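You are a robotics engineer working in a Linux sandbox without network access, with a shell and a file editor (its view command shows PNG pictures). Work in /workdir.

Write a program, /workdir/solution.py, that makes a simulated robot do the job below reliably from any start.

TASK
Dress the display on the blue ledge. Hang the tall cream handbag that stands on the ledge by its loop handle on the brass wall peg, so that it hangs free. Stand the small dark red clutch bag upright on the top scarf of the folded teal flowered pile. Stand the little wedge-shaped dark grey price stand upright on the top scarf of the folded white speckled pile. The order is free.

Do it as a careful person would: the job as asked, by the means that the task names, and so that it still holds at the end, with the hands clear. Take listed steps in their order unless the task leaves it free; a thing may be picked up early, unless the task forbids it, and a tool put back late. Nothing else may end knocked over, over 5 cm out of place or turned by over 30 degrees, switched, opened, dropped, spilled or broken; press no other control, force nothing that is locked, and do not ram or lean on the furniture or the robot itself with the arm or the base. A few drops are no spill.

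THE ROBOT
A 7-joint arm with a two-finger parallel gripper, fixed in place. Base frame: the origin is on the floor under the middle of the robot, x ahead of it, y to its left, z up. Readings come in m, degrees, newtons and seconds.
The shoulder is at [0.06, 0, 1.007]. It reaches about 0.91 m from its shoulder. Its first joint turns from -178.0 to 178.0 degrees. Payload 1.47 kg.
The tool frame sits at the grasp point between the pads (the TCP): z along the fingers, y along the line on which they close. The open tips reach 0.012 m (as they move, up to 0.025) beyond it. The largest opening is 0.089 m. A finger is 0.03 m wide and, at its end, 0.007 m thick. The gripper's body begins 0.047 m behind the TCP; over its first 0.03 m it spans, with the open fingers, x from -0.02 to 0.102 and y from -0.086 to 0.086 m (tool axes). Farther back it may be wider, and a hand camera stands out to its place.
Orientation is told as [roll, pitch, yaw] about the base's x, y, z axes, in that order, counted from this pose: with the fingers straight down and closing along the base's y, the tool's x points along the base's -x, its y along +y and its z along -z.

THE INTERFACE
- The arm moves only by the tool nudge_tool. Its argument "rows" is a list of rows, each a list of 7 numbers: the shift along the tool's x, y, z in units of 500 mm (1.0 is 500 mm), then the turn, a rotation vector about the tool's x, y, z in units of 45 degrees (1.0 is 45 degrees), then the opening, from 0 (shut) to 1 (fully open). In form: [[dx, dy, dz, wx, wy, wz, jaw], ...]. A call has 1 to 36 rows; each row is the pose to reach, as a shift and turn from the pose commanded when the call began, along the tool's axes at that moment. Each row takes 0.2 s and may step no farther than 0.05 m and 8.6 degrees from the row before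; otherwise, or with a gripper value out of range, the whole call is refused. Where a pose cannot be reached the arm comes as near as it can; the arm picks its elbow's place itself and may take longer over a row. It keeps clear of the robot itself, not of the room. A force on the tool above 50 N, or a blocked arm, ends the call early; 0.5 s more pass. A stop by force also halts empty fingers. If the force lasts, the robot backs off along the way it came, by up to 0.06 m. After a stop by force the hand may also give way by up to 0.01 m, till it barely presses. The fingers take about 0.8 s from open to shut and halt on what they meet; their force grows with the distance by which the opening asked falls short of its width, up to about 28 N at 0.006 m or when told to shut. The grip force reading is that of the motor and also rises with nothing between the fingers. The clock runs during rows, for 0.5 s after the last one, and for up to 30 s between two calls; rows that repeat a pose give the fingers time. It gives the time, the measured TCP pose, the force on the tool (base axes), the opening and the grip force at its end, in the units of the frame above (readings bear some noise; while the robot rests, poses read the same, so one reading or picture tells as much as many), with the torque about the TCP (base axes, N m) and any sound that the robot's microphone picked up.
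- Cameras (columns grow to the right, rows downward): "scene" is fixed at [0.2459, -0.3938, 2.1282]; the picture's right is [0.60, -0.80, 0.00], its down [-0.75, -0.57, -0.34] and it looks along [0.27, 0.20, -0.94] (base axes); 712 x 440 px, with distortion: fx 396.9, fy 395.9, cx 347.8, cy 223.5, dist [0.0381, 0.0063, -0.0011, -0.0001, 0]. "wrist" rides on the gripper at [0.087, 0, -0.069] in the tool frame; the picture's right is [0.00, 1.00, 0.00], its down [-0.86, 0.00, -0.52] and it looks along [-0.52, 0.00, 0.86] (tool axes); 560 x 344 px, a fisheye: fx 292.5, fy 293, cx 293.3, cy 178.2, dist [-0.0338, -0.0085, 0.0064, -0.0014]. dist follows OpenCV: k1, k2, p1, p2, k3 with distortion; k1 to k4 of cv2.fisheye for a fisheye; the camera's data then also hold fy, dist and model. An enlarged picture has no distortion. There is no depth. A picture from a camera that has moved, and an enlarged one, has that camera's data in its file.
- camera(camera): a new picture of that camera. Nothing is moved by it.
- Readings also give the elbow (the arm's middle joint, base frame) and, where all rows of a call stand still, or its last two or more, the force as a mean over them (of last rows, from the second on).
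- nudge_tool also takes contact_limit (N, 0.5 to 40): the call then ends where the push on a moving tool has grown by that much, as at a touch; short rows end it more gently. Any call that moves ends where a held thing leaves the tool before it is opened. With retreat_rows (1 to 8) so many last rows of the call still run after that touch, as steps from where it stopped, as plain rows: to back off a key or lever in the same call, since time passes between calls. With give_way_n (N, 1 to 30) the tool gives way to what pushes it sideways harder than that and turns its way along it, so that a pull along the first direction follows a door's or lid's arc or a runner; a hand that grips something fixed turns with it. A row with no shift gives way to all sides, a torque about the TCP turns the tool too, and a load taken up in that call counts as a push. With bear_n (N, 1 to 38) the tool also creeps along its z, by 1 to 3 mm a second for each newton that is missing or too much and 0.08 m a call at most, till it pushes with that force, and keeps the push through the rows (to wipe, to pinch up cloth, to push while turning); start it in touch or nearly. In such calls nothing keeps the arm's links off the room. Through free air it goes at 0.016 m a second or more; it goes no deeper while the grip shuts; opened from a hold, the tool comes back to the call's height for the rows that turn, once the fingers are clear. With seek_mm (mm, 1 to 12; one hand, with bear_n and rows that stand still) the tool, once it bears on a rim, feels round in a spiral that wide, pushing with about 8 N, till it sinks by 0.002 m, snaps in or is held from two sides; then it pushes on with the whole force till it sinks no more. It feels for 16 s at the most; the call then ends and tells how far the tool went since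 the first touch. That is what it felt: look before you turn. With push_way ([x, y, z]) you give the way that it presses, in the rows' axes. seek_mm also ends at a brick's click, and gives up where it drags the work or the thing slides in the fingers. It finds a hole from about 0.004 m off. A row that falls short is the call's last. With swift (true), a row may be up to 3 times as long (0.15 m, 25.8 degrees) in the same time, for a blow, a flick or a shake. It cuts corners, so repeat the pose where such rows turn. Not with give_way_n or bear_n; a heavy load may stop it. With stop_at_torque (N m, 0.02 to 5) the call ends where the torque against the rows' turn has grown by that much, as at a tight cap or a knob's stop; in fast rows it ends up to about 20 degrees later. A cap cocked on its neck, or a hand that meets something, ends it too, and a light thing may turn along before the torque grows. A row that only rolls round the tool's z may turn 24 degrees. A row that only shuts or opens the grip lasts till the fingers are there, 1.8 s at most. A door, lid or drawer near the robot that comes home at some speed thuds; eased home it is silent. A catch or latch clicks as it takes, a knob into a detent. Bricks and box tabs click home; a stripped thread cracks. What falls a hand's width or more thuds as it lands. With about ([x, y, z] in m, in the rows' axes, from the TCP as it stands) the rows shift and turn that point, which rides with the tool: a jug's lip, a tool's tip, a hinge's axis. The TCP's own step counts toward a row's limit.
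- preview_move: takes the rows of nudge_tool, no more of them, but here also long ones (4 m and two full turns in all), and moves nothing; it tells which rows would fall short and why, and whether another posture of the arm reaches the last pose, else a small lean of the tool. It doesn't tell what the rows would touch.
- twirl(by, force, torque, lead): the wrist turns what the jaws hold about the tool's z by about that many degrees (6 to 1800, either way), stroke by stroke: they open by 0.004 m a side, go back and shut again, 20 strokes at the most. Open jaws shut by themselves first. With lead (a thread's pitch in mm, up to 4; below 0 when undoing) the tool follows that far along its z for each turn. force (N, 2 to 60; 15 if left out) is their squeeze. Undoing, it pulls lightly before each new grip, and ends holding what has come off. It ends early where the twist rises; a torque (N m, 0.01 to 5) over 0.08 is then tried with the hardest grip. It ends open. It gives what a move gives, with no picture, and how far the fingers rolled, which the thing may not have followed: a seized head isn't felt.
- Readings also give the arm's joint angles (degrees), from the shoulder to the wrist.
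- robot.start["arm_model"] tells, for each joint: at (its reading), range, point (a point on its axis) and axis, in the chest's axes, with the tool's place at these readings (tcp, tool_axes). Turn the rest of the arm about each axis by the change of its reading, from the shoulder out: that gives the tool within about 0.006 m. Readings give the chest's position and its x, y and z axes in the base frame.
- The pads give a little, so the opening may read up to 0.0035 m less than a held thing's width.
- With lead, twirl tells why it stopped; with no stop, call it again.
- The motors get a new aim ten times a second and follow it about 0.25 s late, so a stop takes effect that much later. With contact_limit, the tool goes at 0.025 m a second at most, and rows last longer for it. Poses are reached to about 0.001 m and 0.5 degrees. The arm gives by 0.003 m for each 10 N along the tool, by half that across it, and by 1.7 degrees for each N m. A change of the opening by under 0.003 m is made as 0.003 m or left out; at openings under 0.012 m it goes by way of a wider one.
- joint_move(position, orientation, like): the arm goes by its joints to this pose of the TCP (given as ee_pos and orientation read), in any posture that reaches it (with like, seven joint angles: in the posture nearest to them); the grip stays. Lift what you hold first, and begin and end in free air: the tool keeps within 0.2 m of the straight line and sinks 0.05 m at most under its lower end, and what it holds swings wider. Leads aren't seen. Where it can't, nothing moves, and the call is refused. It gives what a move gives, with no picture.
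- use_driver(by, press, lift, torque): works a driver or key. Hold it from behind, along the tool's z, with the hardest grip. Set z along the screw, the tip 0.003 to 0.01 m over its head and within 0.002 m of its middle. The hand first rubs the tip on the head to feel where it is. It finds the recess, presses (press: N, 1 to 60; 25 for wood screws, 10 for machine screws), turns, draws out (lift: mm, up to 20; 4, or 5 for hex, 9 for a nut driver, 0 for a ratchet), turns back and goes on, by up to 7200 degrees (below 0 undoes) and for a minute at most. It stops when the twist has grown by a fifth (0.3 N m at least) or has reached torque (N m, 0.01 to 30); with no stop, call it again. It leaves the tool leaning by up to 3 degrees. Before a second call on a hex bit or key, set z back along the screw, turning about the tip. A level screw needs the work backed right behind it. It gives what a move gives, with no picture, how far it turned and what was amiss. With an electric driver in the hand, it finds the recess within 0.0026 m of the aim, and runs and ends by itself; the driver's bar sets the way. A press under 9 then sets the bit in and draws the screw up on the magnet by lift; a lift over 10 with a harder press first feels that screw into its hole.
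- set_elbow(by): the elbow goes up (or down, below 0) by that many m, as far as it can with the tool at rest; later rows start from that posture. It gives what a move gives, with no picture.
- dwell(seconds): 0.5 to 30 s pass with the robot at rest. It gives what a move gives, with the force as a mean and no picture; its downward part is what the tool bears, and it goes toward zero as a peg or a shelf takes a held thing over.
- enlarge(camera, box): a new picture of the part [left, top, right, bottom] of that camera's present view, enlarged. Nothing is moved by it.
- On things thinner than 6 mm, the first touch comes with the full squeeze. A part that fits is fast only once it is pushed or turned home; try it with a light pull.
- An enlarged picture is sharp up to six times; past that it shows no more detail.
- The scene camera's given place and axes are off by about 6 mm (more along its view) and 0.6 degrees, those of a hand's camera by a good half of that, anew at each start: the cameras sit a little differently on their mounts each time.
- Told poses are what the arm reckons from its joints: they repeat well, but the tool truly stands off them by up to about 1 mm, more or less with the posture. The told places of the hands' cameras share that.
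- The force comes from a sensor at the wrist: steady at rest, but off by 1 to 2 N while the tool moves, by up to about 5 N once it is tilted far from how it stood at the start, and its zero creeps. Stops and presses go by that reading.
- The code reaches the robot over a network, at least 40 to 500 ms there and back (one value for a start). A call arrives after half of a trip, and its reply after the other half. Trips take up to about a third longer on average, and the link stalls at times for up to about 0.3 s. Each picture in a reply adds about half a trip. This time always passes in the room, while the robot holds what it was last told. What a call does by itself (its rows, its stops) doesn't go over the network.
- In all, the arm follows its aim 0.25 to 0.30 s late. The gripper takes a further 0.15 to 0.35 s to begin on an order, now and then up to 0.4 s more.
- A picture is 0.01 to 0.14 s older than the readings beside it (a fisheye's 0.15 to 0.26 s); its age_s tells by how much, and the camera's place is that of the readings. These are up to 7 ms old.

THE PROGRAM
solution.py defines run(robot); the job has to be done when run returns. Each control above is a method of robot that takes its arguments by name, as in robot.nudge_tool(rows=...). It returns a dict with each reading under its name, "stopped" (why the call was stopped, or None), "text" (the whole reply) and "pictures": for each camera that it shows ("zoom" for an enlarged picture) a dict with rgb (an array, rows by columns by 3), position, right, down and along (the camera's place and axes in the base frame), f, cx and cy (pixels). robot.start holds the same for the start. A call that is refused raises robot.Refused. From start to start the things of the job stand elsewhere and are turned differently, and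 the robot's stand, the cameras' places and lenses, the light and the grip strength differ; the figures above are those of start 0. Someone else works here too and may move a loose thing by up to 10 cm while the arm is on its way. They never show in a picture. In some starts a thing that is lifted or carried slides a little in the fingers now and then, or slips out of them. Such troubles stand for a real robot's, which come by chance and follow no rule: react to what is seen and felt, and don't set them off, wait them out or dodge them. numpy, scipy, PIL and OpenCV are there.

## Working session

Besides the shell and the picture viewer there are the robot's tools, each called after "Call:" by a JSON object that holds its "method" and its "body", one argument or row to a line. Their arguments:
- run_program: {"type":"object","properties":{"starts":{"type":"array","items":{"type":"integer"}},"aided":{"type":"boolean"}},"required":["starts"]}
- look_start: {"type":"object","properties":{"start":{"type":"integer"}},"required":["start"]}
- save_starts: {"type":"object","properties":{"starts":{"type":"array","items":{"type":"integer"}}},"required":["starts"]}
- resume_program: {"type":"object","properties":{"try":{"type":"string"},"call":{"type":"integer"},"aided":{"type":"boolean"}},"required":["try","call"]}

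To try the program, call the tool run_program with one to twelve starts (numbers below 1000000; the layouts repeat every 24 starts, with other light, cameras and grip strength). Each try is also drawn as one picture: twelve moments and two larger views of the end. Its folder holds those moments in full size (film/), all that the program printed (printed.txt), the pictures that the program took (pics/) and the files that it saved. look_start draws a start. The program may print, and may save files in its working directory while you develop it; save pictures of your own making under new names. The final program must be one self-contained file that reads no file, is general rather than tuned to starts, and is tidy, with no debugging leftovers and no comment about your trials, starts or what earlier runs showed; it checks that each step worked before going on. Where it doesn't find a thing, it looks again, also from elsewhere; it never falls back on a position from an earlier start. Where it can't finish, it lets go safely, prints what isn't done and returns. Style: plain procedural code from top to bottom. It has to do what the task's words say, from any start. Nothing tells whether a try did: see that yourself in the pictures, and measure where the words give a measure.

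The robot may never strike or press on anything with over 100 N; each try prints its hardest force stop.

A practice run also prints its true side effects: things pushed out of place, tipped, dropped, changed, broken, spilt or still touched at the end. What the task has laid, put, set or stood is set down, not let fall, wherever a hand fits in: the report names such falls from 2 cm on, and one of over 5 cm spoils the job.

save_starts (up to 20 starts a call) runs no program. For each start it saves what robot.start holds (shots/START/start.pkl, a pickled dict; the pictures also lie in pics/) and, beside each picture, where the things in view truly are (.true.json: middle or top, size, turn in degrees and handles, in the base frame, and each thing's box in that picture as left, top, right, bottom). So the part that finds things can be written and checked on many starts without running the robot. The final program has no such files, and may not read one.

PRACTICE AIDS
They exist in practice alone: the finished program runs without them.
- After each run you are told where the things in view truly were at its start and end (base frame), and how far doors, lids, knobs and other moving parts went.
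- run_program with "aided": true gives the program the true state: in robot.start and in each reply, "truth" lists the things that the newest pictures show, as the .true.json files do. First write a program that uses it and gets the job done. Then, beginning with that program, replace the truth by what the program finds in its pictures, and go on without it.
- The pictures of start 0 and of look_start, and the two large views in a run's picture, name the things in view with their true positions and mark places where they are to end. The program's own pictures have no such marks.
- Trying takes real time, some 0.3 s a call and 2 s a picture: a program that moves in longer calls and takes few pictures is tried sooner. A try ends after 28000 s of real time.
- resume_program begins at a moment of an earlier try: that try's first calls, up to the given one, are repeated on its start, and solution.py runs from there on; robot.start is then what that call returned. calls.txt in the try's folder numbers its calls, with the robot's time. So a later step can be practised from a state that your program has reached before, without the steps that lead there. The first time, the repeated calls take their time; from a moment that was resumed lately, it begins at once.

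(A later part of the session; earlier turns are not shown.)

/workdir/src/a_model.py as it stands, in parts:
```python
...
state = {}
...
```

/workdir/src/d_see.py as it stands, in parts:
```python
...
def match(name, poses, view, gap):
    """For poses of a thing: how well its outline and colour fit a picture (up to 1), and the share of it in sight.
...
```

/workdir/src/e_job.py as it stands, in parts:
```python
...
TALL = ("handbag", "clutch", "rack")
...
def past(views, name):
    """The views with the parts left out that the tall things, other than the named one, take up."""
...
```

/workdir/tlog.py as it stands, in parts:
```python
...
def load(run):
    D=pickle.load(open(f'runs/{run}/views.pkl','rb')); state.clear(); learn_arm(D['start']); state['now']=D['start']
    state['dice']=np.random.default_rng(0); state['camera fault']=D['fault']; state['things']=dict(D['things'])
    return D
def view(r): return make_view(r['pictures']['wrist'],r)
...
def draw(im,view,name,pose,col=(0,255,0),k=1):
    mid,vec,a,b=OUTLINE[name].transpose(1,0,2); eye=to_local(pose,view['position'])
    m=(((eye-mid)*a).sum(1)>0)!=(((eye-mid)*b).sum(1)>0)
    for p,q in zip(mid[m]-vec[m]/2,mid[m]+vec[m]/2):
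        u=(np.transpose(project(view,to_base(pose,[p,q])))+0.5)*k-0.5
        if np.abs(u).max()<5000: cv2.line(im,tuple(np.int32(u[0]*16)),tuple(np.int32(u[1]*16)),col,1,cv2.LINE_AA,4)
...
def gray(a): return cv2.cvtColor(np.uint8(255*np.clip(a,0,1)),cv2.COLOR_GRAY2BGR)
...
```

Call:
{"method": "run_program", "body": {
  "starts": [73,74,75,76,77,78],
  "aided": true
}}

```text
start 73: the program ran to its end; ended at 693 s after 233 calls; force stops 0; side effects: none; picture: runs/012_start73/film.png
truly, at the start (base frame, m): handbag middle [0.572, 0.165, 1.048], turned 8.0 degrees; brass scarf peg top [0.76, 0.1, 1.28], turned 0.0 degrees; price stand middle [0.698, -0.15, 0.886], turned 120.0 degrees; folded scarf middle [0.53, -0.555, 0.885], turned -2.0 degrees; clutch bag middle [0.501, 0.039, 0.92], turned 1.0 degrees; folded scarf middle [0.511, -0.41, 0.905], turned 4.0 degrees
truly, at the end (base frame, m): handbag middle [0.572, 0.165, 1.048], turned 8.0 degrees; brass scarf peg top [0.76, 0.1, 1.28], turned 0.0 degrees; price stand middle [0.697, -0.216, 0.886], turned 126.0 degrees; folded scarf middle [0.53, -0.555, 0.885], turned -2.0 degrees; clutch bag middle [0.501, 0.039, 0.92], turned 1.0 degrees; folded scarf middle [0.511, -0.41, 0.905], turned 4.0 degrees; silk scarf middle [0.598, -0.339, 1.039], its own corners [[0.545, -0.358, 0.956], [0.645, -0.356, 0.954], [0.651, -0.32, 0.958], [0.551, -0.322, 0.957]], 14% lying open; tote bag middle [0.63, -0.3, 1.664], turned -49.0 degrees
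Not done: stand, clutch, handbag

start 74: the program ran to its end; ended at 735 s after 280 calls; force stops 0; side effects: none; picture: runs/012_start74/film.png
truly, at the start (base frame, m): handbag middle [0.3, 0.44, 1.048], turned 15.0 degrees; brass scarf peg top [0.502, 0.573, 1.28], turned 45.0 degrees; price stand middle [0.609, 0.426, 0.886], turned 72.0 degrees; folded scarf middle [0.803, -0.053, 0.885], turned 43.0 degrees; clutch bag middle [0.435, 0.291, 0.92], turned 43.0 degrees; folded scarf middle [0.687, 0.036, 0.905], turned 49.0 degrees
truly, at the end (base frame, m): handbag middle [0.3, 0.44, 1.048], turned 15.0 degrees; brass scarf peg top [0.502, 0.573, 1.28], turned 45.0 degrees; price stand middle [0.807, -0.054, 0.906], turned 82.0 degrees; folded scarf middle [0.803, -0.053, 0.885], turned 43.0 degrees; clutch bag middle [0.687, 0.043, 0.96], turned 47.0 degrees; folded scarf middle [0.687, 0.036, 0.905], turned 49.0 degrees; silk scarf middle [0.698, 0.148, 1.039], its own corners [[0.674, 0.097, 0.956], [0.744, 0.169, 0.954], [0.722, 0.198, 0.958], [0.652, 0.127, 0.957]], 14% lying open; tote bag middle [0.693, 0.198, 1.664], turned -4.0 degrees
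Not done: handbag

start 75: the program ran to its end; ended at 455 s after 174 calls; force stops 0; side effects: none; picture: runs/012_start75/film.png
truly, at the start (base frame, m): handbag middle [0.495, 0.131, 1.048], turned 60.0 degrees; brass scarf peg top [0.76, 0.05, 1.28], turned 0.0 degrees; price stand middle [0.773, -0.208, 0.886], turned -112.0 degrees; folded scarf middle [0.53, -0.605, 0.885], turned -2.0 degrees; clutch bag middle [0.603, -0.096, 0.92], turned -8.0 degrees; folded scarf middle [0.511, -0.46, 0.905], turned 4.0 degrees
truly, at the end (base frame, m): handbag middle [0.459, 0.078, 0.898], turned 70.0 degrees; brass scarf peg top [0.76, 0.05, 1.28], turned 0.0 degrees; price stand middle [0.531, -0.611, 0.906], turned -143.0 degrees; folded scarf middle [0.53, -0.605, 0.885], turned -2.0 degrees; clutch bag middle [0.515, -0.462, 0.96], turned -4.0 degrees; folded scarf middle [0.511, -0.46, 0.905], turned 4.0 degrees; silk scarf middle [0.598, -0.389, 1.039], its own corners [[0.545, -0.408, 0.956], [0.645, -0.406, 0.954], [0.651, -0.37, 0.958], [0.551, -0.372, 0.957]], 14% lying open
Not done: handbag

start 76: the program ran to its end; ended at 362 s after 117 calls; force stops 2, the hardest at 50 N; side effects: none; picture: runs/012_start76/film.png
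truly, at the start (base frame, m): handbag middle [0.574, 0.088, 1.048], turned -179.0 degrees; brass scarf peg top [0.76, 0.1, 1.28], turned 0.0 degrees; price stand middle [0.721, -0.113, 0.886], turned -120.0 degrees; folded scarf middle [0.53, -0.555, 0.885], turned -2.0 degrees; clutch bag middle [0.54, -0.04, 0.92], turned 0.0 degrees; folded scarf middle [0.511, -0.41, 0.905], turned 4.0 degrees
truly, at the end (base frame, m): handbag middle [0.747, 0.1, 1.122], turned -90.0 degrees; brass scarf peg top [0.76, 0.1, 1.28], turned 0.0 degrees; price stand middle [0.53, -0.557, 0.906], turned -143.0 degrees; folded scarf middle [0.53, -0.555, 0.885], turned -2.0 degrees; clutch bag middle [0.514, -0.413, 0.96], turned 175.0 degrees; folded scarf middle [0.512, -0.411, 0.905], turned 4.0 degrees; silk scarf middle [0.598, -0.339, 1.039], its own corners [[0.545, -0.358, 0.956], [0.645, -0.356, 0.954], [0.651, -0.32, 0.958], [0.551, -0.322, 0.957]], 14% lying open; tote bag middle [0.63, -0.3, 1.664], turned -49.0 degrees
The display is dressed.

start 77: the program ran to its end; ended at 245 s after 90 calls; force stops 1, the hardest at 50 N; side effects: none; picture: runs/012_start77/film.png
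truly, at the start (base frame, m): handbag middle [0.55, 0.178, 1.048], turned 96.0 degrees; brass scarf peg top [0.76, 0.05, 1.28], turned 0.0 degrees; price stand middle [0.688, -0.128, 0.886], turned 55.0 degrees; folded scarf middle [0.53, -0.605, 0.885], turned -2.0 degrees; clutch bag middle [0.575, -0.034, 0.92], turned -99.0 degrees; folded scarf middle [0.511, -0.46, 0.905], turned 4.0 degrees
truly, at the end (base frame, m): handbag middle [0.747, 0.05, 1.122], turned 90.0 degrees; brass scarf peg top [0.76, 0.05, 1.28], turned 0.0 degrees; price stand middle [0.531, -0.609, 0.906], turned 37.0 degrees; folded scarf middle [0.53, -0.605, 0.885], turned -2.0 degrees; clutch bag middle [0.516, -0.462, 0.96], turned 166.0 degrees; folded scarf middle [0.512, -0.461, 0.905], turned 4.0 degrees; silk scarf middle [0.598, -0.389, 1.039], its own corners [[0.545, -0.408, 0.956], [0.645, -0.406, 0.954], [0.651, -0.37, 0.958], [0.551, -0.372, 0.957]], 14% lying open
The display is dressed.

start 78: the program ran to its end; ended at 245 s after 88 calls; force stops 1, the hardest at 50 N; side effects: none; picture: runs/012_start78/film.png
truly, at the start (base frame, m): handbag middle [0.502, 0.143, 1.048], turned 38.0 degrees; brass scarf peg top [0.76, 0.05, 1.28], turned 0.0 degrees; price stand middle [0.724, -0.17, 0.886], turned 63.0 degrees; folded scarf middle [0.53, -0.605, 0.885], turned -2.0 degrees; clutch bag middle [0.505, -0.072, 0.92], turned -170.0 degrees; folded scarf middle [0.511, -0.46, 0.905], turned 4.0 degrees
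truly, at the end (base frame, m): handbag middle [0.748, 0.05, 1.122], turned 90.0 degrees; brass scarf peg top [0.76, 0.05, 1.28], turned 0.0 degrees; price stand middle [0.532, -0.61, 0.906], turned 38.0 degrees; folded scarf middle [0.53, -0.605, 0.885], turned -2.0 degrees; clutch bag middle [0.516, -0.463, 0.96], turned -179.0 degrees; folded scarf middle [0.511, -0.46, 0.905], turned 4.0 degrees; silk scarf middle [0.598, -0.389, 1.039], its own corners [[0.545, -0.408, 0.956], [0.645, -0.406, 0.954], [0.651, -0.37, 0.958], [0.551, -0.372, 0.957]], 14% lying open
The display is dressed.
```

```bash
cd /workdir; for s in 76 77 78; do echo "== $s"; grep -n -B3 -A3 -E "stopped" runs/012_start$s/log.txt | grep -v "search" | grep -B2 -A2 -vE "as much as|left the tool|^--|TRUE|op [0-9.]+ $|True|False|end|plan|survey" | cut -c1-170 | head -14; done; echo; for s in 73 74 75 76 77 78; do echo "== $s"; grep -E "left the|pick_up|thread|NONE|edge_out|FAILED|unseen \['" runs/012_start$s/log.txt | cut -c1-120 | head -16; done
```

```text
== 76
20-  75.7       TRUE stand [0.111, -0.659, 0.058] -143 0
21-  75.7 carry True op 0.0659 
22:  78.1     nudge (0.108 -0.655 0.049|-53 30 0) F [0.0, -0.4, 0.3] op 0.0659 stopped in row 4: the force on the tool changed by as much a
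23-  78.1       TRUE stand [0.111, -0.66, 0.036] -143 0
24-  78.1 lower True 
--
36- 137.7     nudge (0.120 -0.143 0.178|168 36 -0) F [0.1, -0.5, -0.1] op 0.0821 
37- 142.3     nudge (0.119 -0.143 0.089|168 36 -0) F [0.2, -0.4, -0.2] op 0.0821 
38: 144.8     nudge (0.119 -0.143 0.091|168 36 -0) F [-0.1, -0.5, -1.9] op 0.041 stopped in row 2: the force on the tool passed its limit at 
39- 144.8       TRUE clutch [0.122, -0.14, 0.052] -15 1
40- 144.8 pick_up clutch True (0.118 -0.143 0.000|-0 0 0) op 0.041 
--
45- 148.8     nudge (0.120 -0.142 0.111|168 36 -0) F [0.3, -0.6, -2.2] op 0.04 
46- 148.8 carry True op 0.04 
== 77
20-  69.5       TRUE stand [0.111, -0.654, 0.059] 37 0
21-  69.5 carry True op 0.066 
22:  71.5     nudge (0.108 -0.648 0.049|-53 30 -0) F [-0.1, 1.6, 0.6] op 0.066 stopped in row 4: the force on the tool changed by as much a
23-  71.5       TRUE stand [0.112, -0.654, 0.036] 37 0
24-  71.5 lower True 
--
35- 118.3     nudge (0.153 -0.079 0.178|85 36 -0) F [-0.2, 0.2, 0.7] op 0.0821 
36- 122.6     nudge (0.151 -0.079 0.088|84 36 0) F [-0.5, 0.2, 0.4] op 0.0821 
37: 125.2     nudge (0.151 -0.078 0.088|85 36 0) F [-0.3, -0.2, -0.3] op 0.0372 stopped in row 2: the force on the tool passed its limit at 
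38- 125.2       TRUE clutch [0.154, -0.077, 0.051] -109 2
39- 125.2 pick_up clutch True (0.153 -0.078 0.000|85 0 0) op 0.0372 
--
45- 139.7       TRUE clutch [0.096, -0.505, 0.114] 168 2
46- 139.7 carry True op 0.0363 
== 78
20-  65.9       TRUE stand [0.109, -0.645, 0.058] 38 0
21-  65.9 carry True op 0.066 
22:  67.9     nudge (0.105 -0.645 0.050|-53 30 -0) F [-0.1, 0.2, 0.7] op 0.066 stopped in row 5: the force on the tool changed by as much a
23-  67.9       TRUE stand [0.109, -0.646, 0.036] 38 0
24-  67.9 lower True 
--
35- 113.3     nudge (0.084 -0.107 0.161|9 7 -0) F [-0.3, -0.2, -0.1] op 0.082 
36- 117.5     nudge (0.083 -0.108 0.071|9 7 0) F [-0.2, 0.0, 0.1] op 0.082 
37: 119.5     nudge (0.081 -0.108 0.073|9 7 -0) F [-0.4, 0.0, -1.3] op 0.0444 stopped in row 2: the force on the tool passed its limit at 
38- 119.5       TRUE clutch [0.078, -0.109, 0.053] -173 2
39- 119.5 pick_up clutch True (0.081 -0.108 0.000|-171 0 0) op 0.0444 
--
45- 135.8       TRUE clutch [0.09, -0.498, 0.112] -180 2
46- 135.8 carry True op 0.0436 

== 73
  66.3 pick_up stand False (0.272 -0.241 0.000|121 0 0) op 0.084 
 115.4 pick_up stand False (0.270 -0.307 0.000|126 0 0) op 0.084 
 164.2 pick_up stand False (0.270 -0.307 0.000|126 0 0) op 0.084 
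 206.9 pick_up stand False (0.270 -0.307 0.000|126 0 0) op 0.084 
 253.9 pick_up stand False (0.270 -0.307 0.000|126 0 0) op 0.084 
 300.6 pick_up stand False (0.270 -0.307 0.000|126 0 0) op 0.084 
 347.0 pick_up stand False (0.270 -0.307 0.000|126 0 0) op 0.084 
 394.0 pick_up stand False (0.271 -0.307 0.000|126 0 0) op 0.084 
 436.5 pick_up stand False (0.270 -0.307 0.000|126 0 0) op 0.084 
 479.8 pick_up stand False (0.270 -0.307 0.000|126 0 0) op 0.084 
 523.2 pick_up stand False (0.270 -0.307 0.000|126 0 0) op 0.084 
 565.8 pick_up stand False (0.270 -0.307 0.000|126 0 0) op 0.084 
 609.5 pick_up stand False (0.270 -0.307 0.000|126 0 0) op 0.084 
 655.8 pick_up stand False (0.271 -0.307 0.000|126 0 0) op 0.084 
== 74
  57.2 pick_up stand False (0.309 -0.174 0.000|28 0 0) op 0.0836 
 100.6 pick_up stand True (0.301 -0.259 0.000|28 0 0) op 0.066 
 162.1 pick_up clutch True (0.089 -0.145 0.000|-2 0 0) op 0.044 
 221.1 pick_up handbag False (0.102 0.055 0.000|-32 0 0) op 0.0499 
 268.3 pick_up handbag False (0.102 0.055 0.000|148 0 0) op 0.0499 
 315.7 pick_up handbag False (0.102 0.055 0.000|148 0 0) op 0.0499 
 363.4 pick_up handbag False (0.103 0.055 0.000|-33 0 0) op 0.0499 
 411.6 pick_up handbag False (0.102 0.055 0.000|148 0 0) op 0.0499 
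 459.7 pick_up handbag False (0.102 0.055 0.000|148 0 0) op 0.0499 
 507.3 pick_up handbag False (0.103 0.055 0.000|-33 0 0) op 0.0499 
 554.5 pick_up handbag False (0.102 0.055 0.000|148 0 0) op 0.0499 
 602.5 pick_up handbag False (0.102 0.055 0.000|-32 0 0) op 0.0499 
 651.4 pick_up handbag False (0.102 0.055 0.000|-32 0 0) op 0.0499 
 699.6 pick_up handbag False (0.102 0.055 0.000|148 0 0) op 0.0499 
== 75
   0.0 route NONE (-0.114 -0.091 0.480|-180 -0 0) (-0.073 -0.188 0.437|-25 30 0) 
   4.0 edge_out (-0.087 -0.114 0.453|-171 -5 -0) 
  23.8 route NONE (-0.007 -0.224 0.417|27 88 -0) (-0.077 -0.022 0.450|2 80 0) 
  27.1 edge_out (0.029 -0.208 0.431|19 81 -0) 
  27.1 route NONE (0.029 -0.208 0.431|19 81 -0) (-0.077 -0.022 0.450|2 80 0) 
  29.4 edge_out (0.026 -0.237 0.434|14 82 -1) 
  29.4 route NONE (0.026 -0.237 0.434|14 82 -1) (-0.077 -0.022 0.450|2 80 0) 
  31.3 edge_out (0.040 -0.249 0.424|14 81 -0) 
  31.3 route NONE (0.040 -0.249 0.424|14 81 -0) (-0.077 -0.022 0.450|2 80 0) 
  33.4 edge_out (0.044 -0.236 0.399|15 78 -0) 
  66.4 pick_up stand True (0.354 -0.248 0.000|68 0 0) op 0.066 
  68.7     nudge (0.348 -0.246 0.052|-22 40 -0) F [-0.3, 1.1, 1.2] op 0.0135 stopped in row 3: the held thing left the t
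 122.9 pick_up stand True (0.354 -0.281 0.000|72 0 0) op 0.066 
 125.1     nudge (0.348 -0.279 0.051|-18 40 0) F [0.2, 0.4, 0.8] op 0.0208 stopped in row 1: the held thing left the too
 180.0 pick_up stand True (0.358 -0.305 0.000|73 0 0) op 0.066 
 248.6 pick_up clutch True (0.182 -0.137 0.000|171 0 0) op 0.0429 
== 76
  61.2 pick_up stand True (0.302 -0.216 0.000|60 0 0) op 0.0659 
 144.8 pick_up clutch True (0.118 -0.143 0.000|-0 0 0) op 0.041 
 146.5 route NONE (0.120 -0.143 0.111|168 36 -0) (0.095 -0.511 0.151|2 36 0) 
 221.2 pick_up clutch True (0.120 -0.139 0.000|163 0 0) op 0.0421 
 300.4 pick_up handbag True (0.157 -0.015 0.000|0 0 0) op 0.0079 
 317.4 thread True 
== 77
  56.3 pick_up stand True (0.269 -0.173 0.000|55 0 0) op 0.066 
 125.2 pick_up clutch True (0.153 -0.078 0.000|85 0 0) op 0.0372 
 196.4 pick_up handbag True (0.133 0.134 0.000|96 0 0) op 0.0079 
 208.7 thread True 
== 78
  52.3 pick_up stand True (0.301 -0.207 0.000|63 0 0) op 0.066 
 119.5 pick_up clutch True (0.081 -0.108 0.000|-171 0 0) op 0.0444 
 193.6 pick_up handbag True (0.078 0.113 0.000|35 0 0) op 0.008 
 206.5 thread True 
```

```bash
cd /workdir && echo 73; grep -v "search [hc]" runs/012_start73/log.txt | cut -c1-150 | sed -n '5,24p'; echo 74; grep -v "search [sc]" runs/012_start74/log.txt | cut -c1-150 | awk '$1>210 && $1<225'; grep -E "TRUE stand" runs/012_start74/log.txt | head -3; echo 75;  grep -v "search [sc]" runs/012_start75/log.txt | cut -c1-170 | awk '($1>60 && $1<70) || ($1>120 && $1<126) || ($1>270 && $1<340)'; grep -n "passed its limit" -m1 runs/012_start78/calls.txt | cut -c1-400
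```

```text
73
  31.6 survey unseen [] stand(0.272 -0.242 0.000|120 0 0) clutch(0.074 -0.053 0.000|1 0 0) handbag(0.145 0.073 0.000|-172 0 0) [9s]
  44.2 plan stand (0.105 -0.651 0.020|37 0 0) posture 0 turn -90 lean 30 up 0.07 heading -53 cost 0.1 
  52.9     nudge (0.264 -0.247 0.109|30 30 -0) F [0.2, -0.2, -0.2] op 0.084 
  52.9 search stand (0.271 -0.241 0.000|120 0 0) 0.55 
  55.0     nudge (0.264 -0.245 0.107|31 30 0) F [-0.2, 0.1, 0.1] op 0.084 
  59.2     nudge (0.269 -0.244 0.030|31 30 -0) F [0.7, 0.5, 1.6] op 0.084 
  59.2       TRUE stand [0.277, -0.308, 0.016] 119 0
  61.5     nudge (0.269 -0.244 0.029|31 30 -0) F [0.2, 0.6, -0.1] op 0.0 
  61.5       TRUE stand [0.272, -0.307, 0.016] 126 0
  63.8     nudge (0.269 -0.244 0.029|31 30 -0) F [0.4, 0.3, -0.2] op 0.084 
  66.3     nudge (0.263 -0.245 0.108|31 30 -0) F [0.4, 0.1, -0.2] op 0.084 
  66.3 pick_up stand False (0.272 -0.241 0.000|121 0 0) op 0.084 
  66.3 make_move end 
  97.1 search stand (0.269 -0.308 0.000|126 0 0) 0.73 
  97.1 survey unseen [] stand(0.270 -0.307 0.000|126 0 0) clutch(0.074 -0.053 0.000|1 0 0) handbag(0.146 0.073 0.000|8 0 0) [7s]
 108.6 plan stand (0.105 -0.651 0.020|38 0 0) posture 0 turn -107 lean 20 up 0.07 heading -52 cost 1.9 
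 115.4     nudge (0.265 -0.311 0.108|19 20 0) F [0.1, 0.2, 0.0] op 0.084 
 115.4 search stand (0.270 -0.308 0.000|125 0 0) 0.39 
 115.4 search stand (0.166 -0.249 0.004|126 0 0) 0.39 
 115.4 pick_up stand False (0.270 -0.307 0.000|126 0 0) op 0.084 
74
 216.2     nudge (0.019 -0.093 0.423|49 64 0) F [-0.1, -0.1, 0.0] op 0.0499 
 221.1     nudge (0.115 0.033 0.409|120 95 0) F [0.3, -0.5, 0.3] op 0.0499 
 221.1 search handbag (0.075 0.075 0.000|121 0 0) 0.20 
 221.1 pick_up handbag False (0.102 0.055 0.000|-32 0 0) op 0.0499 
 221.1 make_move end 
   5.5       TRUE stand [0.317, -0.175, 0.016] 27 0
  51.2       TRUE stand [0.3, -0.26, 0.016] 28 0
 101.8       TRUE stand [0.303, -0.261, 0.039] 28 0
75
  60.3     nudge (0.342 -0.244 0.107|-22 40 0) F [-0.4, 0.0, -0.5] op 0.084 
  64.1     nudge (0.349 -0.245 0.029|-22 40 0) F [0.2, -0.4, -0.1] op 0.084 
  66.4     nudge (0.348 -0.246 0.029|-22 40 0) F [-0.2, 0.1, 0.2] op 0.066 
  66.4 pick_up stand True (0.354 -0.248 0.000|68 0 0) op 0.066 
  68.7     nudge (0.348 -0.246 0.052|-22 40 -0) F [-0.3, 1.1, 1.2] op 0.0135 stopped in row 3: the held thing left the tool; the commande
  68.7       TRUE stand [0.356, -0.273, 0.016] -109 0
  69.8     nudge (0.348 -0.245 0.051|-21 40 -0) F [-0.1, -0.2, -0.1] op 0.0 
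  69.8       TRUE stand [0.354, -0.28, 0.016] -108 0
 120.6     nudge (0.349 -0.280 0.029|-18 40 0) F [-0.4, -0.1, 0.3] op 0.084 
 122.9     nudge (0.348 -0.279 0.029|-18 40 0) F [-0.2, 0.1, 0.1] op 0.066 
 122.9 pick_up stand True (0.354 -0.281 0.000|72 0 0) op 0.066 
 124.2     nudge (0.348 -0.279 0.053|-18 40 -0) F [-2.2, 1.6, 3.8] op 0.0611 
 124.2       TRUE stand [0.354, -0.283, 0.016] -108 0
 125.1     nudge (0.348 -0.279 0.051|-18 40 0) F [0.2, 0.4, 0.8] op 0.0208 stopped in row 1: the held thing left the tool; the commande
 125.1       TRUE stand [0.358, -0.303, 0.016] -107 0
 292.6 search handbag (0.074 0.091 0.000|60 0 0) 0.39 
 292.6 survey unseen [] stand(0.115 -0.652 0.020|40 0 0) clutch(0.097 -0.504 0.040|-4 0 0) handbag(0.073 0.089 0.000|60 0 0) [5s]
 301.4 plan handbag (0.367 0.043 0.064|60 0 0) posture 1 turn 0 lean 85 up 0.04 heading 60 cost 2.0 
 308.8     nudge (-0.060 -0.134 0.389|54 33 -0) F [0.2, -0.1, 0.5] op 0.0499 
 313.5     nudge (0.045 0.040 0.400|60 85 1) F [0.5, 0.2, -0.1] op 0.0499 
 313.5 search handbag (0.083 0.091 0.000|67 0 0) 0.32 
 315.4     nudge (0.059 0.040 0.401|65 85 -0) F [0.3, 0.1, -0.1] op 0.0499 
 319.0     nudge (0.080 0.085 0.352|66 85 -0) F [-0.2, 0.1, 0.0] op 0.0499 
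 320.9     nudge (0.080 0.085 0.352|66 85 -0) F [0.0, -0.7, 0.3] op 0.0081 
 320.9       TRUE handbag [0.081, 0.088, 0.178] 66 0
 320.9 pick_up handbag True (0.082 0.090 0.000|65 0 0) op 0.0081 
 322.2     nudge (0.080 0.085 0.374|65 85 -0) F [0.2, 0.2, -3.3] op 0.0081 
 322.2       TRUE handbag [0.083, 0.089, 0.2] 65 1
 326.2     nudge (0.268 0.040 0.440|60 85 0) F [-0.8, 2.9, -3.0] op 0.0081 
 326.2       TRUE handbag [0.271, 0.044, 0.267] 60 0
 326.2 carry True op 0.0081 
 327.1     nudge (0.269 0.040 0.441|60 85 0) F [-2.1, 4.2, -3.1] op 0.0081 
 328.6     nudge (0.279 0.040 0.440|60 85 0) F [0.1, 0.4, -3.4] op 0.0081 stopped in row 2: the force on the tool changed by as much a
 328.6       TRUE handbag [0.281, 0.046, 0.266] 60 1
 329.7     nudge (0.268 0.040 0.440|60 85 0) F [-0.8, 3.1, -3.8] op 0.0081 
 329.7       TRUE handbag [0.27, 0.046, 0.267] 60 1
 330.6     nudge (0.269 0.044 0.440|60 85 0) F [-0.3, 0.0, -3.3] op 0.0081 
 330.6       TRUE handbag [0.271, 0.049, 0.266] 59 1
 335.2     nudge (0.363 0.047 0.440|60 85 0) F [-0.4, 0.3, -3.7] op 0.0081 
 335.2       TRUE handbag [0.36, 0.052, 0.266] 59 2
 336.8     nudge (0.364 0.047 0.432|60 85 0) F [-0.9, 0.0, -2.7] op 0.0081 stopped in row 3: the force on the tool changed by as much a
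 336.8       TRUE handbag [0.36, 0.051, 0.258] 59 2
 336.8 lower True 
 336.8 thread True 
 338.5     nudge (0.364 0.047 0.433|60 85 -0) F [0.3, 0.5, 0.0] op 0.0364 
 338.5       TRUE handbag [0.04, 0.038, 0.03] 70 94
```

```bash
cd /workdir && cat > t1.py <<'E'
from tlog import *
tiles=[]
for run,t,n in (('012_start73',115.4,'stand'),('012_start74',221.1,'handbag'),('012_start75',313.5,'handbag')):
    D=load(run); r=min(D['views'],key=lambda r:abs(r['clock']-t)); state['things']=dict(r['things']); v=view(r); p=r['things'][n]
    w=past([v],n)[0] if n not in TALL else v
    print(run,match(n,p[None],w,0.003),match(n,p[None],v,0.003))
    im=v['rgb'][:,:,::-1].copy(); draw(im,v,n,p); im[w['seen']<0.5]//=2
    tiles.append(np.vstack([im,gray(v['maps'][n][...,0])]))
cv2.imwrite('v/a.png',cv2.resize(np.hstack(tiles),None,fx=0.75,fy=0.75,interpolation=cv2.INTER_AREA))
E
python3 t1.py; grep -n "" runs/012_start78/calls.txt | awk -F'[ :]+' 'NR>36 && NR<48' | cut -c1-130
```

```text
012_start73 (array([0.473]), array([1.])) (array([0.473]), array([1.]))
012_start74 (array([0.078]), array([0.279])) (array([0.078]), array([0.279]))
012_start75 (array([0.219]), array([0.661])) (array([0.219]), array([0.661]))
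37:37 94.5 s camera
38:38 105.6 s nudge_tool
39:39 107.6 s joint_move
40:40 112.1 s nudge_tool
41:41 112.2 s camera
42:42 113.3 s nudge_tool
43:43 117.5 s nudge_tool
44:44 119.5 s nudge_tool
45:45 120.8 s nudge_tool
46:46 128.6 s nudge_tool
47:47 135.8 s nudge_tool
```

View /workdir/v/a.png

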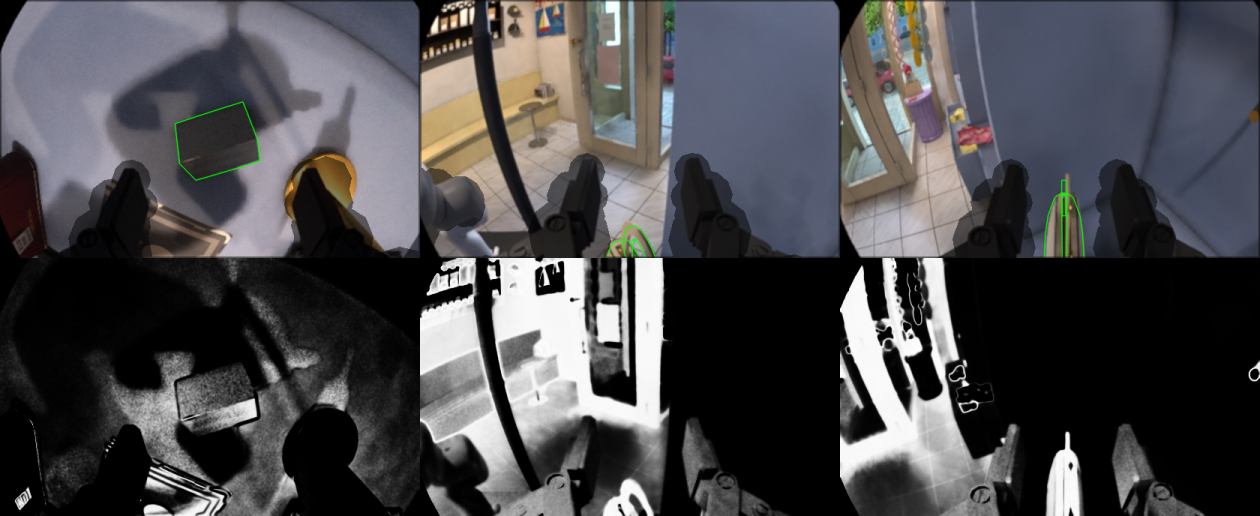

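```bash
cd /workdir && cat build.sh && wc -l src/*.py && cat src/a_model.py
```

```text
#!/bin/bash
cd /workdir; cat src/a_model.py src/b_plan.py src/c_move.py src/d_see.py src/e_job.py > solution.py
[ "$1" = final ] || cat src/x_log.py >> solution.py
python3 -m py_compile solution.py && wc -l solution.py
  265 src/a_model.py
  163 src/b_plan.py
   40 src/c_move.py
  344 src/d_see.py
  262 src/e_job.py
   21 src/x_jm.py
   57 src/x_log.py
   20 src/x_survey.py
   46 src/x_try.py
 1218 total
"""Dress the display: hang the handbag on the peg, stand the clutch bag and the price stand on their piles.

A thing's pose is (x, y, z, yaw, pitch, roll), for the middle of its foot in the base frame. A hand pose
is (x, y, z, heading, lean, tilt): the fingers lean from straight down toward the heading, the camera
rides on their upper side, and tilt takes their closing line out of level. Units are m, rad and N.
"""
import cv2
import numpy as np
from scipy.spatial.transform import Rotation

DEG = np.pi / 180
FULL_OPENING = 0.089
LEDGE_HEIGHT = 0.87
PEG_RADIUS = 0.007
PEG_LENGTH = 0.17
HANDLE_TOP = 0.355
HANDLE_STRAP = 0.012
PILE_HEIGHT = {"dark scarf": 0.004, "teal": 0.04, "white": 0.02}

# Solid parts as boxes (x0, x1, y0, y1, z0, z1) in each thing's own frame. The ledge's frame lies on its
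# front edge with x toward the back wall; the peg's frame lies at its tip with x along it.
BOXES = {
    "ledge": [(0, 0.43, -0.74, 0.9, -0.5, 0), (0.425, 0.6, -1.3, 0.9, -0.5, 1.2), (0.04, 0.43, 0.232, 0.27, 0, 1.2),
              (0.105, 0.43, -1.3, -0.245, 0.625, 1.2)],
    "dark scarf": [(-0.076, 0.076, -0.076, 0.076, 0, 0.005)],
    "rack": [(-0.04, 0.04, -0.04, 0.04, 0, 0.012), (-0.01, 0.02, -0.01, 0.01, 0, 0.257),
             (-0.145, 0, -0.021, 0.021, 0.082, 0.257)],
    "peg": [(0, PEG_LENGTH, -PEG_RADIUS, PEG_RADIUS, -PEG_RADIUS, PEG_RADIUS)],
    "teal": [(-0.088, 0.088, -0.068, 0.068, 0, 0.04)],
    "white": [(-0.066, 0.066, -0.056, 0.056, 0, 0.02)],
    "handbag": [(-0.095, 0.095, -0.038, 0.038, 0, 0.19), (-0.08, 0.08, -0.024, 0.024, 0.19, 0.27),
                (-0.037, 0.037, -0.004, 0.004, 0.27, HANDLE_TOP)],
    "clutch": [(-0.086, 0.086, -0.033, 0.033, 0, 0.05), (-0.077, 0.077, -0.026, 0.026, 0.05, 0.078),
               (-0.064, 0.064, -0.017, 0.017, 0.078, 0.1)],
    "stand": [(-0.033, 0.033, -0.03, 0.03, 0, 0.012), (-0.033, 0.033, -0.016, 0.016, 0.012, 0.032)],
    "robot": [(-0.15, -0.07, 0.14, 0.22, 0.7, 1.5), (-0.25, 0.03, 0.05, 0.31, 1.5, 1.8), (-0.2, 0.2, -0.2, 0.2, 0, 0.76)],
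}

# Balls round the arm's links: (joint that carries it, x, y, z from the shoulder with all joints at zero, radius).
ARM_BALLS = np.array([
    (1, 0, 0.075, 0.08, 0.055), (1, 0, 0.03, 0.15, 0.06), (2, 0.01, 0, 0.22, 0.055), (2, 0.053, 0.01, 0.293, 0.06),
    (3, 0.053, -0.07, 0.293, 0.055), (3, 0, -0.07, 0.35, 0.055), (3, -0.025, -0.01, 0.405, 0.055),
    (4, -0.025, 0, 0.465, 0.048), (4, -0.025, -0.03, 0.525, 0.045), (4, -0.025, -0.06, 0.58, 0.04),
    (4, -0.025, -0.055, 0.635, 0.048), (5, -0.025, 0.02, 0.635, 0.052), (5, -0.06, 0.01, 0.64, 0.05),
    (5, -0.101, 0, 0.635, 0.05), (5, -0.101, 0, 0.685, 0.046)])

# Balls round the gripper's body and its camera in the tool frame: (x, y, z, radius).
HAND_BALLS = np.array([
    (0, 0, -0.16, 0.052), (0, 0.014, -0.115, 0.037), (0, -0.014, -0.115, 0.037), (0, 0.024, -0.068, 0.029),
    (0, -0.024, -0.068, 0.029), (0.058, 0, -0.112, 0.016), (0.094, 0, -0.08, 0.024)])

state = {}


# ---------------------------------------------------------------- geometry and kinematics

def spin(axis, angle):
    """Rotation matrices about one unit axis for an array of angles."""
    k = np.array([[0, -axis[2], axis[1]], [axis[2], 0, -axis[0]], [-axis[1], axis[0], 0]], float)
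    angle = np.asarray(angle, float)[..., None, None]
    return np.eye(3) + np.sin(angle) * k + (1 - np.cos(angle)) * (k @ k)


def wrap(angle, period=2 * np.pi):
    return (angle + period / 2) % period - period / 2


def unit(vectors):
    return vectors / (np.linalg.norm(vectors, axis=-1, keepdims=True) + 1e-12)


def thing_axes(pose):
    pose = np.asarray(pose)
    return spin((0, 0, 1), pose[..., 3]) @ spin((0, 1, 0), pose[..., 4]) @ spin((1, 0, 0), pose[..., 5])


def to_base(pose, points):
    return np.asarray(points, float) @ thing_axes(pose).T + pose[:3]


def to_local(pose, points):
    return (np.asarray(points, float) - pose[:3]) @ thing_axes(pose)


def hand_axes(hand):
    hand = np.asarray(hand)
    return spin((0, 0, 1), hand[..., 3]) @ spin((1, 0, 0), hand[..., 5]) @ spin((0, -1, 0), hand[..., 4]) * [1, -1, -1]


def tool_frame(reading):
    axes = Rotation.from_euler("xyz", reading["orientation"], degrees=True).as_matrix() * [-1, 1, -1]
    return np.array(reading["ee_pos"], float), axes


def hand_now():
    place, axes = tool_frame(state["now"])
    heading, tilt, pitch = Rotation.from_matrix(axes * [1, -1, -1]).as_euler("ZXY")
    wound = np.arctan2(place[1], place[0]) - joints_now()[6]  # the heading counts whole turns of the last joint
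    return np.array([*place, wound + wrap(heading - wound), -pitch, tilt])


def joints_now():
    return np.array(state["now"]["joint angles"], float) * DEG


def shifted(hand, along=0.0, up=0.0):
    """The hand pose moved along the fingers and upward."""
    hand = np.array(hand, float)
    hand[..., :3] += along * hand_axes(hand)[..., 2] + [0, 0, up]
    return hand


def forward(q):
    """For rows of joint angles: each link's rotation and shift, the TCP and the tool's axes."""
    arm = state["arm"]
    turn, shift = np.eye(3)[None], np.zeros((1, 3))
    turns, shifts = [], []
    for j in range(7):
        pivot = turn @ arm["points"][j] + shift
        turn = turn @ spin(arm["axes"][j], q[:, j])
        shift = pivot - turn @ arm["points"][j]
        turns.append(turn)
        shifts.append(shift)
    return np.stack(turns, 1), np.stack(shifts, 1), turn @ arm["tcp"] + shift, turn @ arm["tool"]


def joint_lines(turns, shifts):
    arm = state["arm"]
    return (turns @ arm["points"][:, :, None])[..., 0] + shifts, (turns @ arm["axes"][:, :, None])[..., 0]


def learn_arm(start):
    """Keep the arm's model in the base frame, with all joints at zero."""
    model, origin, chest = start["arm_model"], np.array(start["chest position"]), np.array(start["chest axes"])
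    axes = np.array(model["axis"]) @ chest
    state["arm"] = {"points": np.array(model["point"]) @ chest + origin, "tcp": np.array(model["tcp"]) @ chest + origin,
                    "axes": axes / np.linalg.norm(axes, axis=1, keepdims=True),
                    "tool": Rotation.from_matrix((np.array(model["tool_axes"]) @ chest).T).as_matrix()}
    turns, shifts, tcp, tool = forward(-DEG * np.array([model["at"]]))
    points, axes = joint_lines(turns, shifts)
    limits = np.array(model["range"]) * DEG
    limits[3], limits[5] = (23 * DEG, 160 * DEG), (-70 * DEG, 160 * DEG)  # stretched out, or folded onto itself
    state["arm"] = {"points": points[0], "axes": axes[0], "tcp": tcp[0], "tool": tool[0], "limits": limits}


def follow(q, hands, rounds=2):
    """Joint angles along paths of hand poses (paths, steps, 6), by least joint motion, and how far each step misses."""
    axes = hand_axes(hands)
    q = np.broadcast_to(q, (len(hands), 7))
    track, misses = [], []
    for k in range(hands.shape[1]):
        for _ in range(rounds):
            turns, shifts, tcp, tool = forward(q)
            points, lines = joint_lines(turns, shifts)
            turn = axes[:, k] @ tool.transpose(0, 2, 1)
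            error = np.c_[hands[:, k, :3] - tcp, 0.15 * (turn[:, [2, 0, 1], [1, 2, 0]] - turn[:, [1, 2, 0], [2, 0, 1]])]
            rates = np.concatenate([np.cross(lines, tcp[:, None] - points), 0.3 * lines], 2)
            step = (rates @ np.linalg.solve(rates.transpose(0, 2, 1) @ rates + 3e-5 * np.eye(6), error[..., None]))[..., 0]
            q = q + step / np.maximum(1, np.abs(step).max(1, keepdims=True) / 0.4)
        track.append(q)
        misses.append(np.linalg.norm(error, axis=1))
    return np.stack(track, 1), np.stack(misses, 1)


# ---------------------------------------------------------------- clearance and routes

def tip_reach(opening):
    """How far the finger tips stand beyond the TCP: they swing on cranks."""
    return np.sqrt(0.055 ** 2 - (opening / 2 - 0.009) ** 2) - 0.03


def tool_balls(opening, load=None):
    """Balls (x, y, z, radius, wanted clearance) in the tool frame round the hand and a load (name, its pose, hand pose)."""
    y, z = opening / 2, tip_reach(opening)
    finger = [(x, y + 0.004, z - 0.005, 0.005, 0.008) for x in (-0.01, 0.01)]
    finger += [(x, y + 0.008, z - 0.022, 0.009, 0.008) for x in (-0.007, 0.007)]
    finger += [(0, y + 0.008, z - 0.042, 0.015, 0.01), (0, 0.04 + 0.75 * y, -0.062, 0.018, 0.012)]
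    balls = [np.c_[HAND_BALLS, np.full(len(HAND_BALLS), 0.016)], finger, np.array(finger) * [1, -1, 1, 1, 1]]
    if load:
        name, pose, hand = load
        for box in np.reshape(BOXES[name], (-1, 3, 2)):
            counts = np.ceil((box[:, 1] - box[:, 0]) / 0.045).astype(int) + 1
            grid = np.stack(np.meshgrid(*[np.linspace(*side, n) for side, n in zip(box, counts)]), -1).reshape(-1, 3)
            rim = grid[((grid == box[:, 0]) | (grid == box[:, 1])).sum(1) >= 2]
            balls.append(np.c_[(to_base(pose, rim) - hand[:3]) @ hand_axes(hand), np.tile((0, 0.02), (len(rim), 1))])
    return np.vstack(balls)


def ball_centres(q, balls):
    """For rows of joint angles: where the arm's balls and the tool's balls are."""
    turns, shifts, tcp, tool = forward(q)
    link = ARM_BALLS[:, 0].astype(int)
    on_arm = (turns[:, link] @ (ARM_BALLS[:, 1:4] + state["arm"]["points"][0])[:, :, None])[..., 0] + shifts[:, link]
    return np.concatenate([on_arm, balls[:, :3] @ tool.transpose(0, 2, 1) + tcp[:, None]], 1)


def room_left(q, balls, things):
    """For rows of joint angles: the least clearance as a share of the wanted one, the joints' limits included."""
    arm = state["arm"]
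    points = np.ascontiguousarray(ball_centres(q, balls).reshape(-1, 3).T, np.float32)
    nearest = np.ones(points.shape[1], np.float32)
    for name, pose in things.items():
        local = np.float32(thing_axes(pose).T) @ (points - np.float32(pose[:3, None]))
        for box in BOXES[name]:
            a, b, c = [np.abs(v - (lo + hi) / 2) - (hi - lo) / 2 for v, lo, hi in zip(local, box[::2], box[1::2])]
            outside = np.sqrt(np.maximum(a, 0) ** 2 + np.maximum(b, 0) ** 2 + np.maximum(c, 0) ** 2)
            np.minimum(nearest, outside + np.minimum(np.maximum(np.maximum(a, b), c), 0), out=nearest)
    radius, wanted = np.r_[ARM_BALLS[:, 4], balls[:, 3]], np.r_[np.full(len(ARM_BALLS), 0.03), balls[:, 4]]
    slack = np.minimum(q - arm["limits"][:, 0], arm["limits"][:, 1] - q).min(1) / (22 * DEG)
    return np.minimum(((nearest.reshape(len(q), -1) - radius) / wanted).min(1), slack)


def judge(q, hands, balls, things, started=False):
    """Cost of each path of hand poses, whether it is clear and in reach, and the joint angles at its end.

    A path that has started in a tight spot only has to get no tighter."""
    track, misses = follow(q, hands)
    room = room_left(track.reshape(-1, 7), balls, things).reshape(misses.shape)
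    room = np.minimum(room, 1.5 - misses / 0.006)
    tight = np.maximum(1.2 - room, 0)
    cost = 2 * (tight ** 2).mean(1) + tight.max(1) + 0.1 * np.linalg.norm(np.diff(track, axis=1), axis=2).sum(1)
    clear = room.min(1) > (np.minimum(0.3, room[:, 0] - 0.05) if started else 0.3)
    return cost + 5 * ~clear, clear, track[:, -1]


def line(a, b, steps):
    a, b = np.broadcast_arrays(np.atleast_2d(a), np.atleast_2d(b))
    return a[:, None] + (b - a)[:, None] * np.linspace(0, 1, steps)[:, None]


def without(things, *names):
    return {name: pose for name, pose in things.items() if name not in names}


def route(q, a, b, balls, things, load=None):
    """A clear curved path from hand pose a to b and the joint angles at its end, or None.

    A load stays upright, low and over the ledge as far as the room allows."""
    span = max(np.linalg.norm(b[:3] - a[:3]), 0.25 * np.abs(b[3:] - a[3:]).max())
    steps = int(np.clip(span / 0.02, 12, 28))

    def bent(bends, count):
        waves = np.sin(np.pi * np.outer(np.linspace(0, 1, count), np.arange(1, 5)))
        return line(a, b, count) + waves @ bends

    def rate(paths):
        cost, clear, ends = judge(q, paths, balls, things, True)
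        cost = cost + np.linalg.norm(np.diff(paths[..., :3], axis=1), axis=2).sum(1)
        if load:
            foot = to_local(things["ledge"], paths[..., :3] + load[1][:3] - load[2][:3])
            cost = cost + 6 * foot[..., 2].mean(1) + 25 * np.maximum(0.06 - foot[..., 0], 0).mean(1)
        return cost, clear, ends

    spread = np.outer([1, 0.5, 0.3, 0.15], [0.07, 0.07, 0.04 if load else 0.07, 0.5, 0 if load else 0.25, 0])
    spread = spread * np.clip(span / 0.3, 0.4, 1)
    elite = np.zeros((1, 4, 6))
    for generation in range(12):
        cost, clear, ends = rate(bent(elite[:1], 3 * steps))
        if clear[0] and (generation >= (6 if load else 3) or cost[0] < 0.6 + 1.5 * span):
            return bent(elite[:1], 3 * steps)[0], ends[0]
        bends = np.concatenate([elite, elite.mean(0) + spread * state["dice"].standard_normal((80, 4, 6))])
        elite = bends[np.argsort(rate(bent(bends, steps))[0])[:10]]
        spread = 0.4 * spread + 0.6 * elite.std(0)
    return None
```

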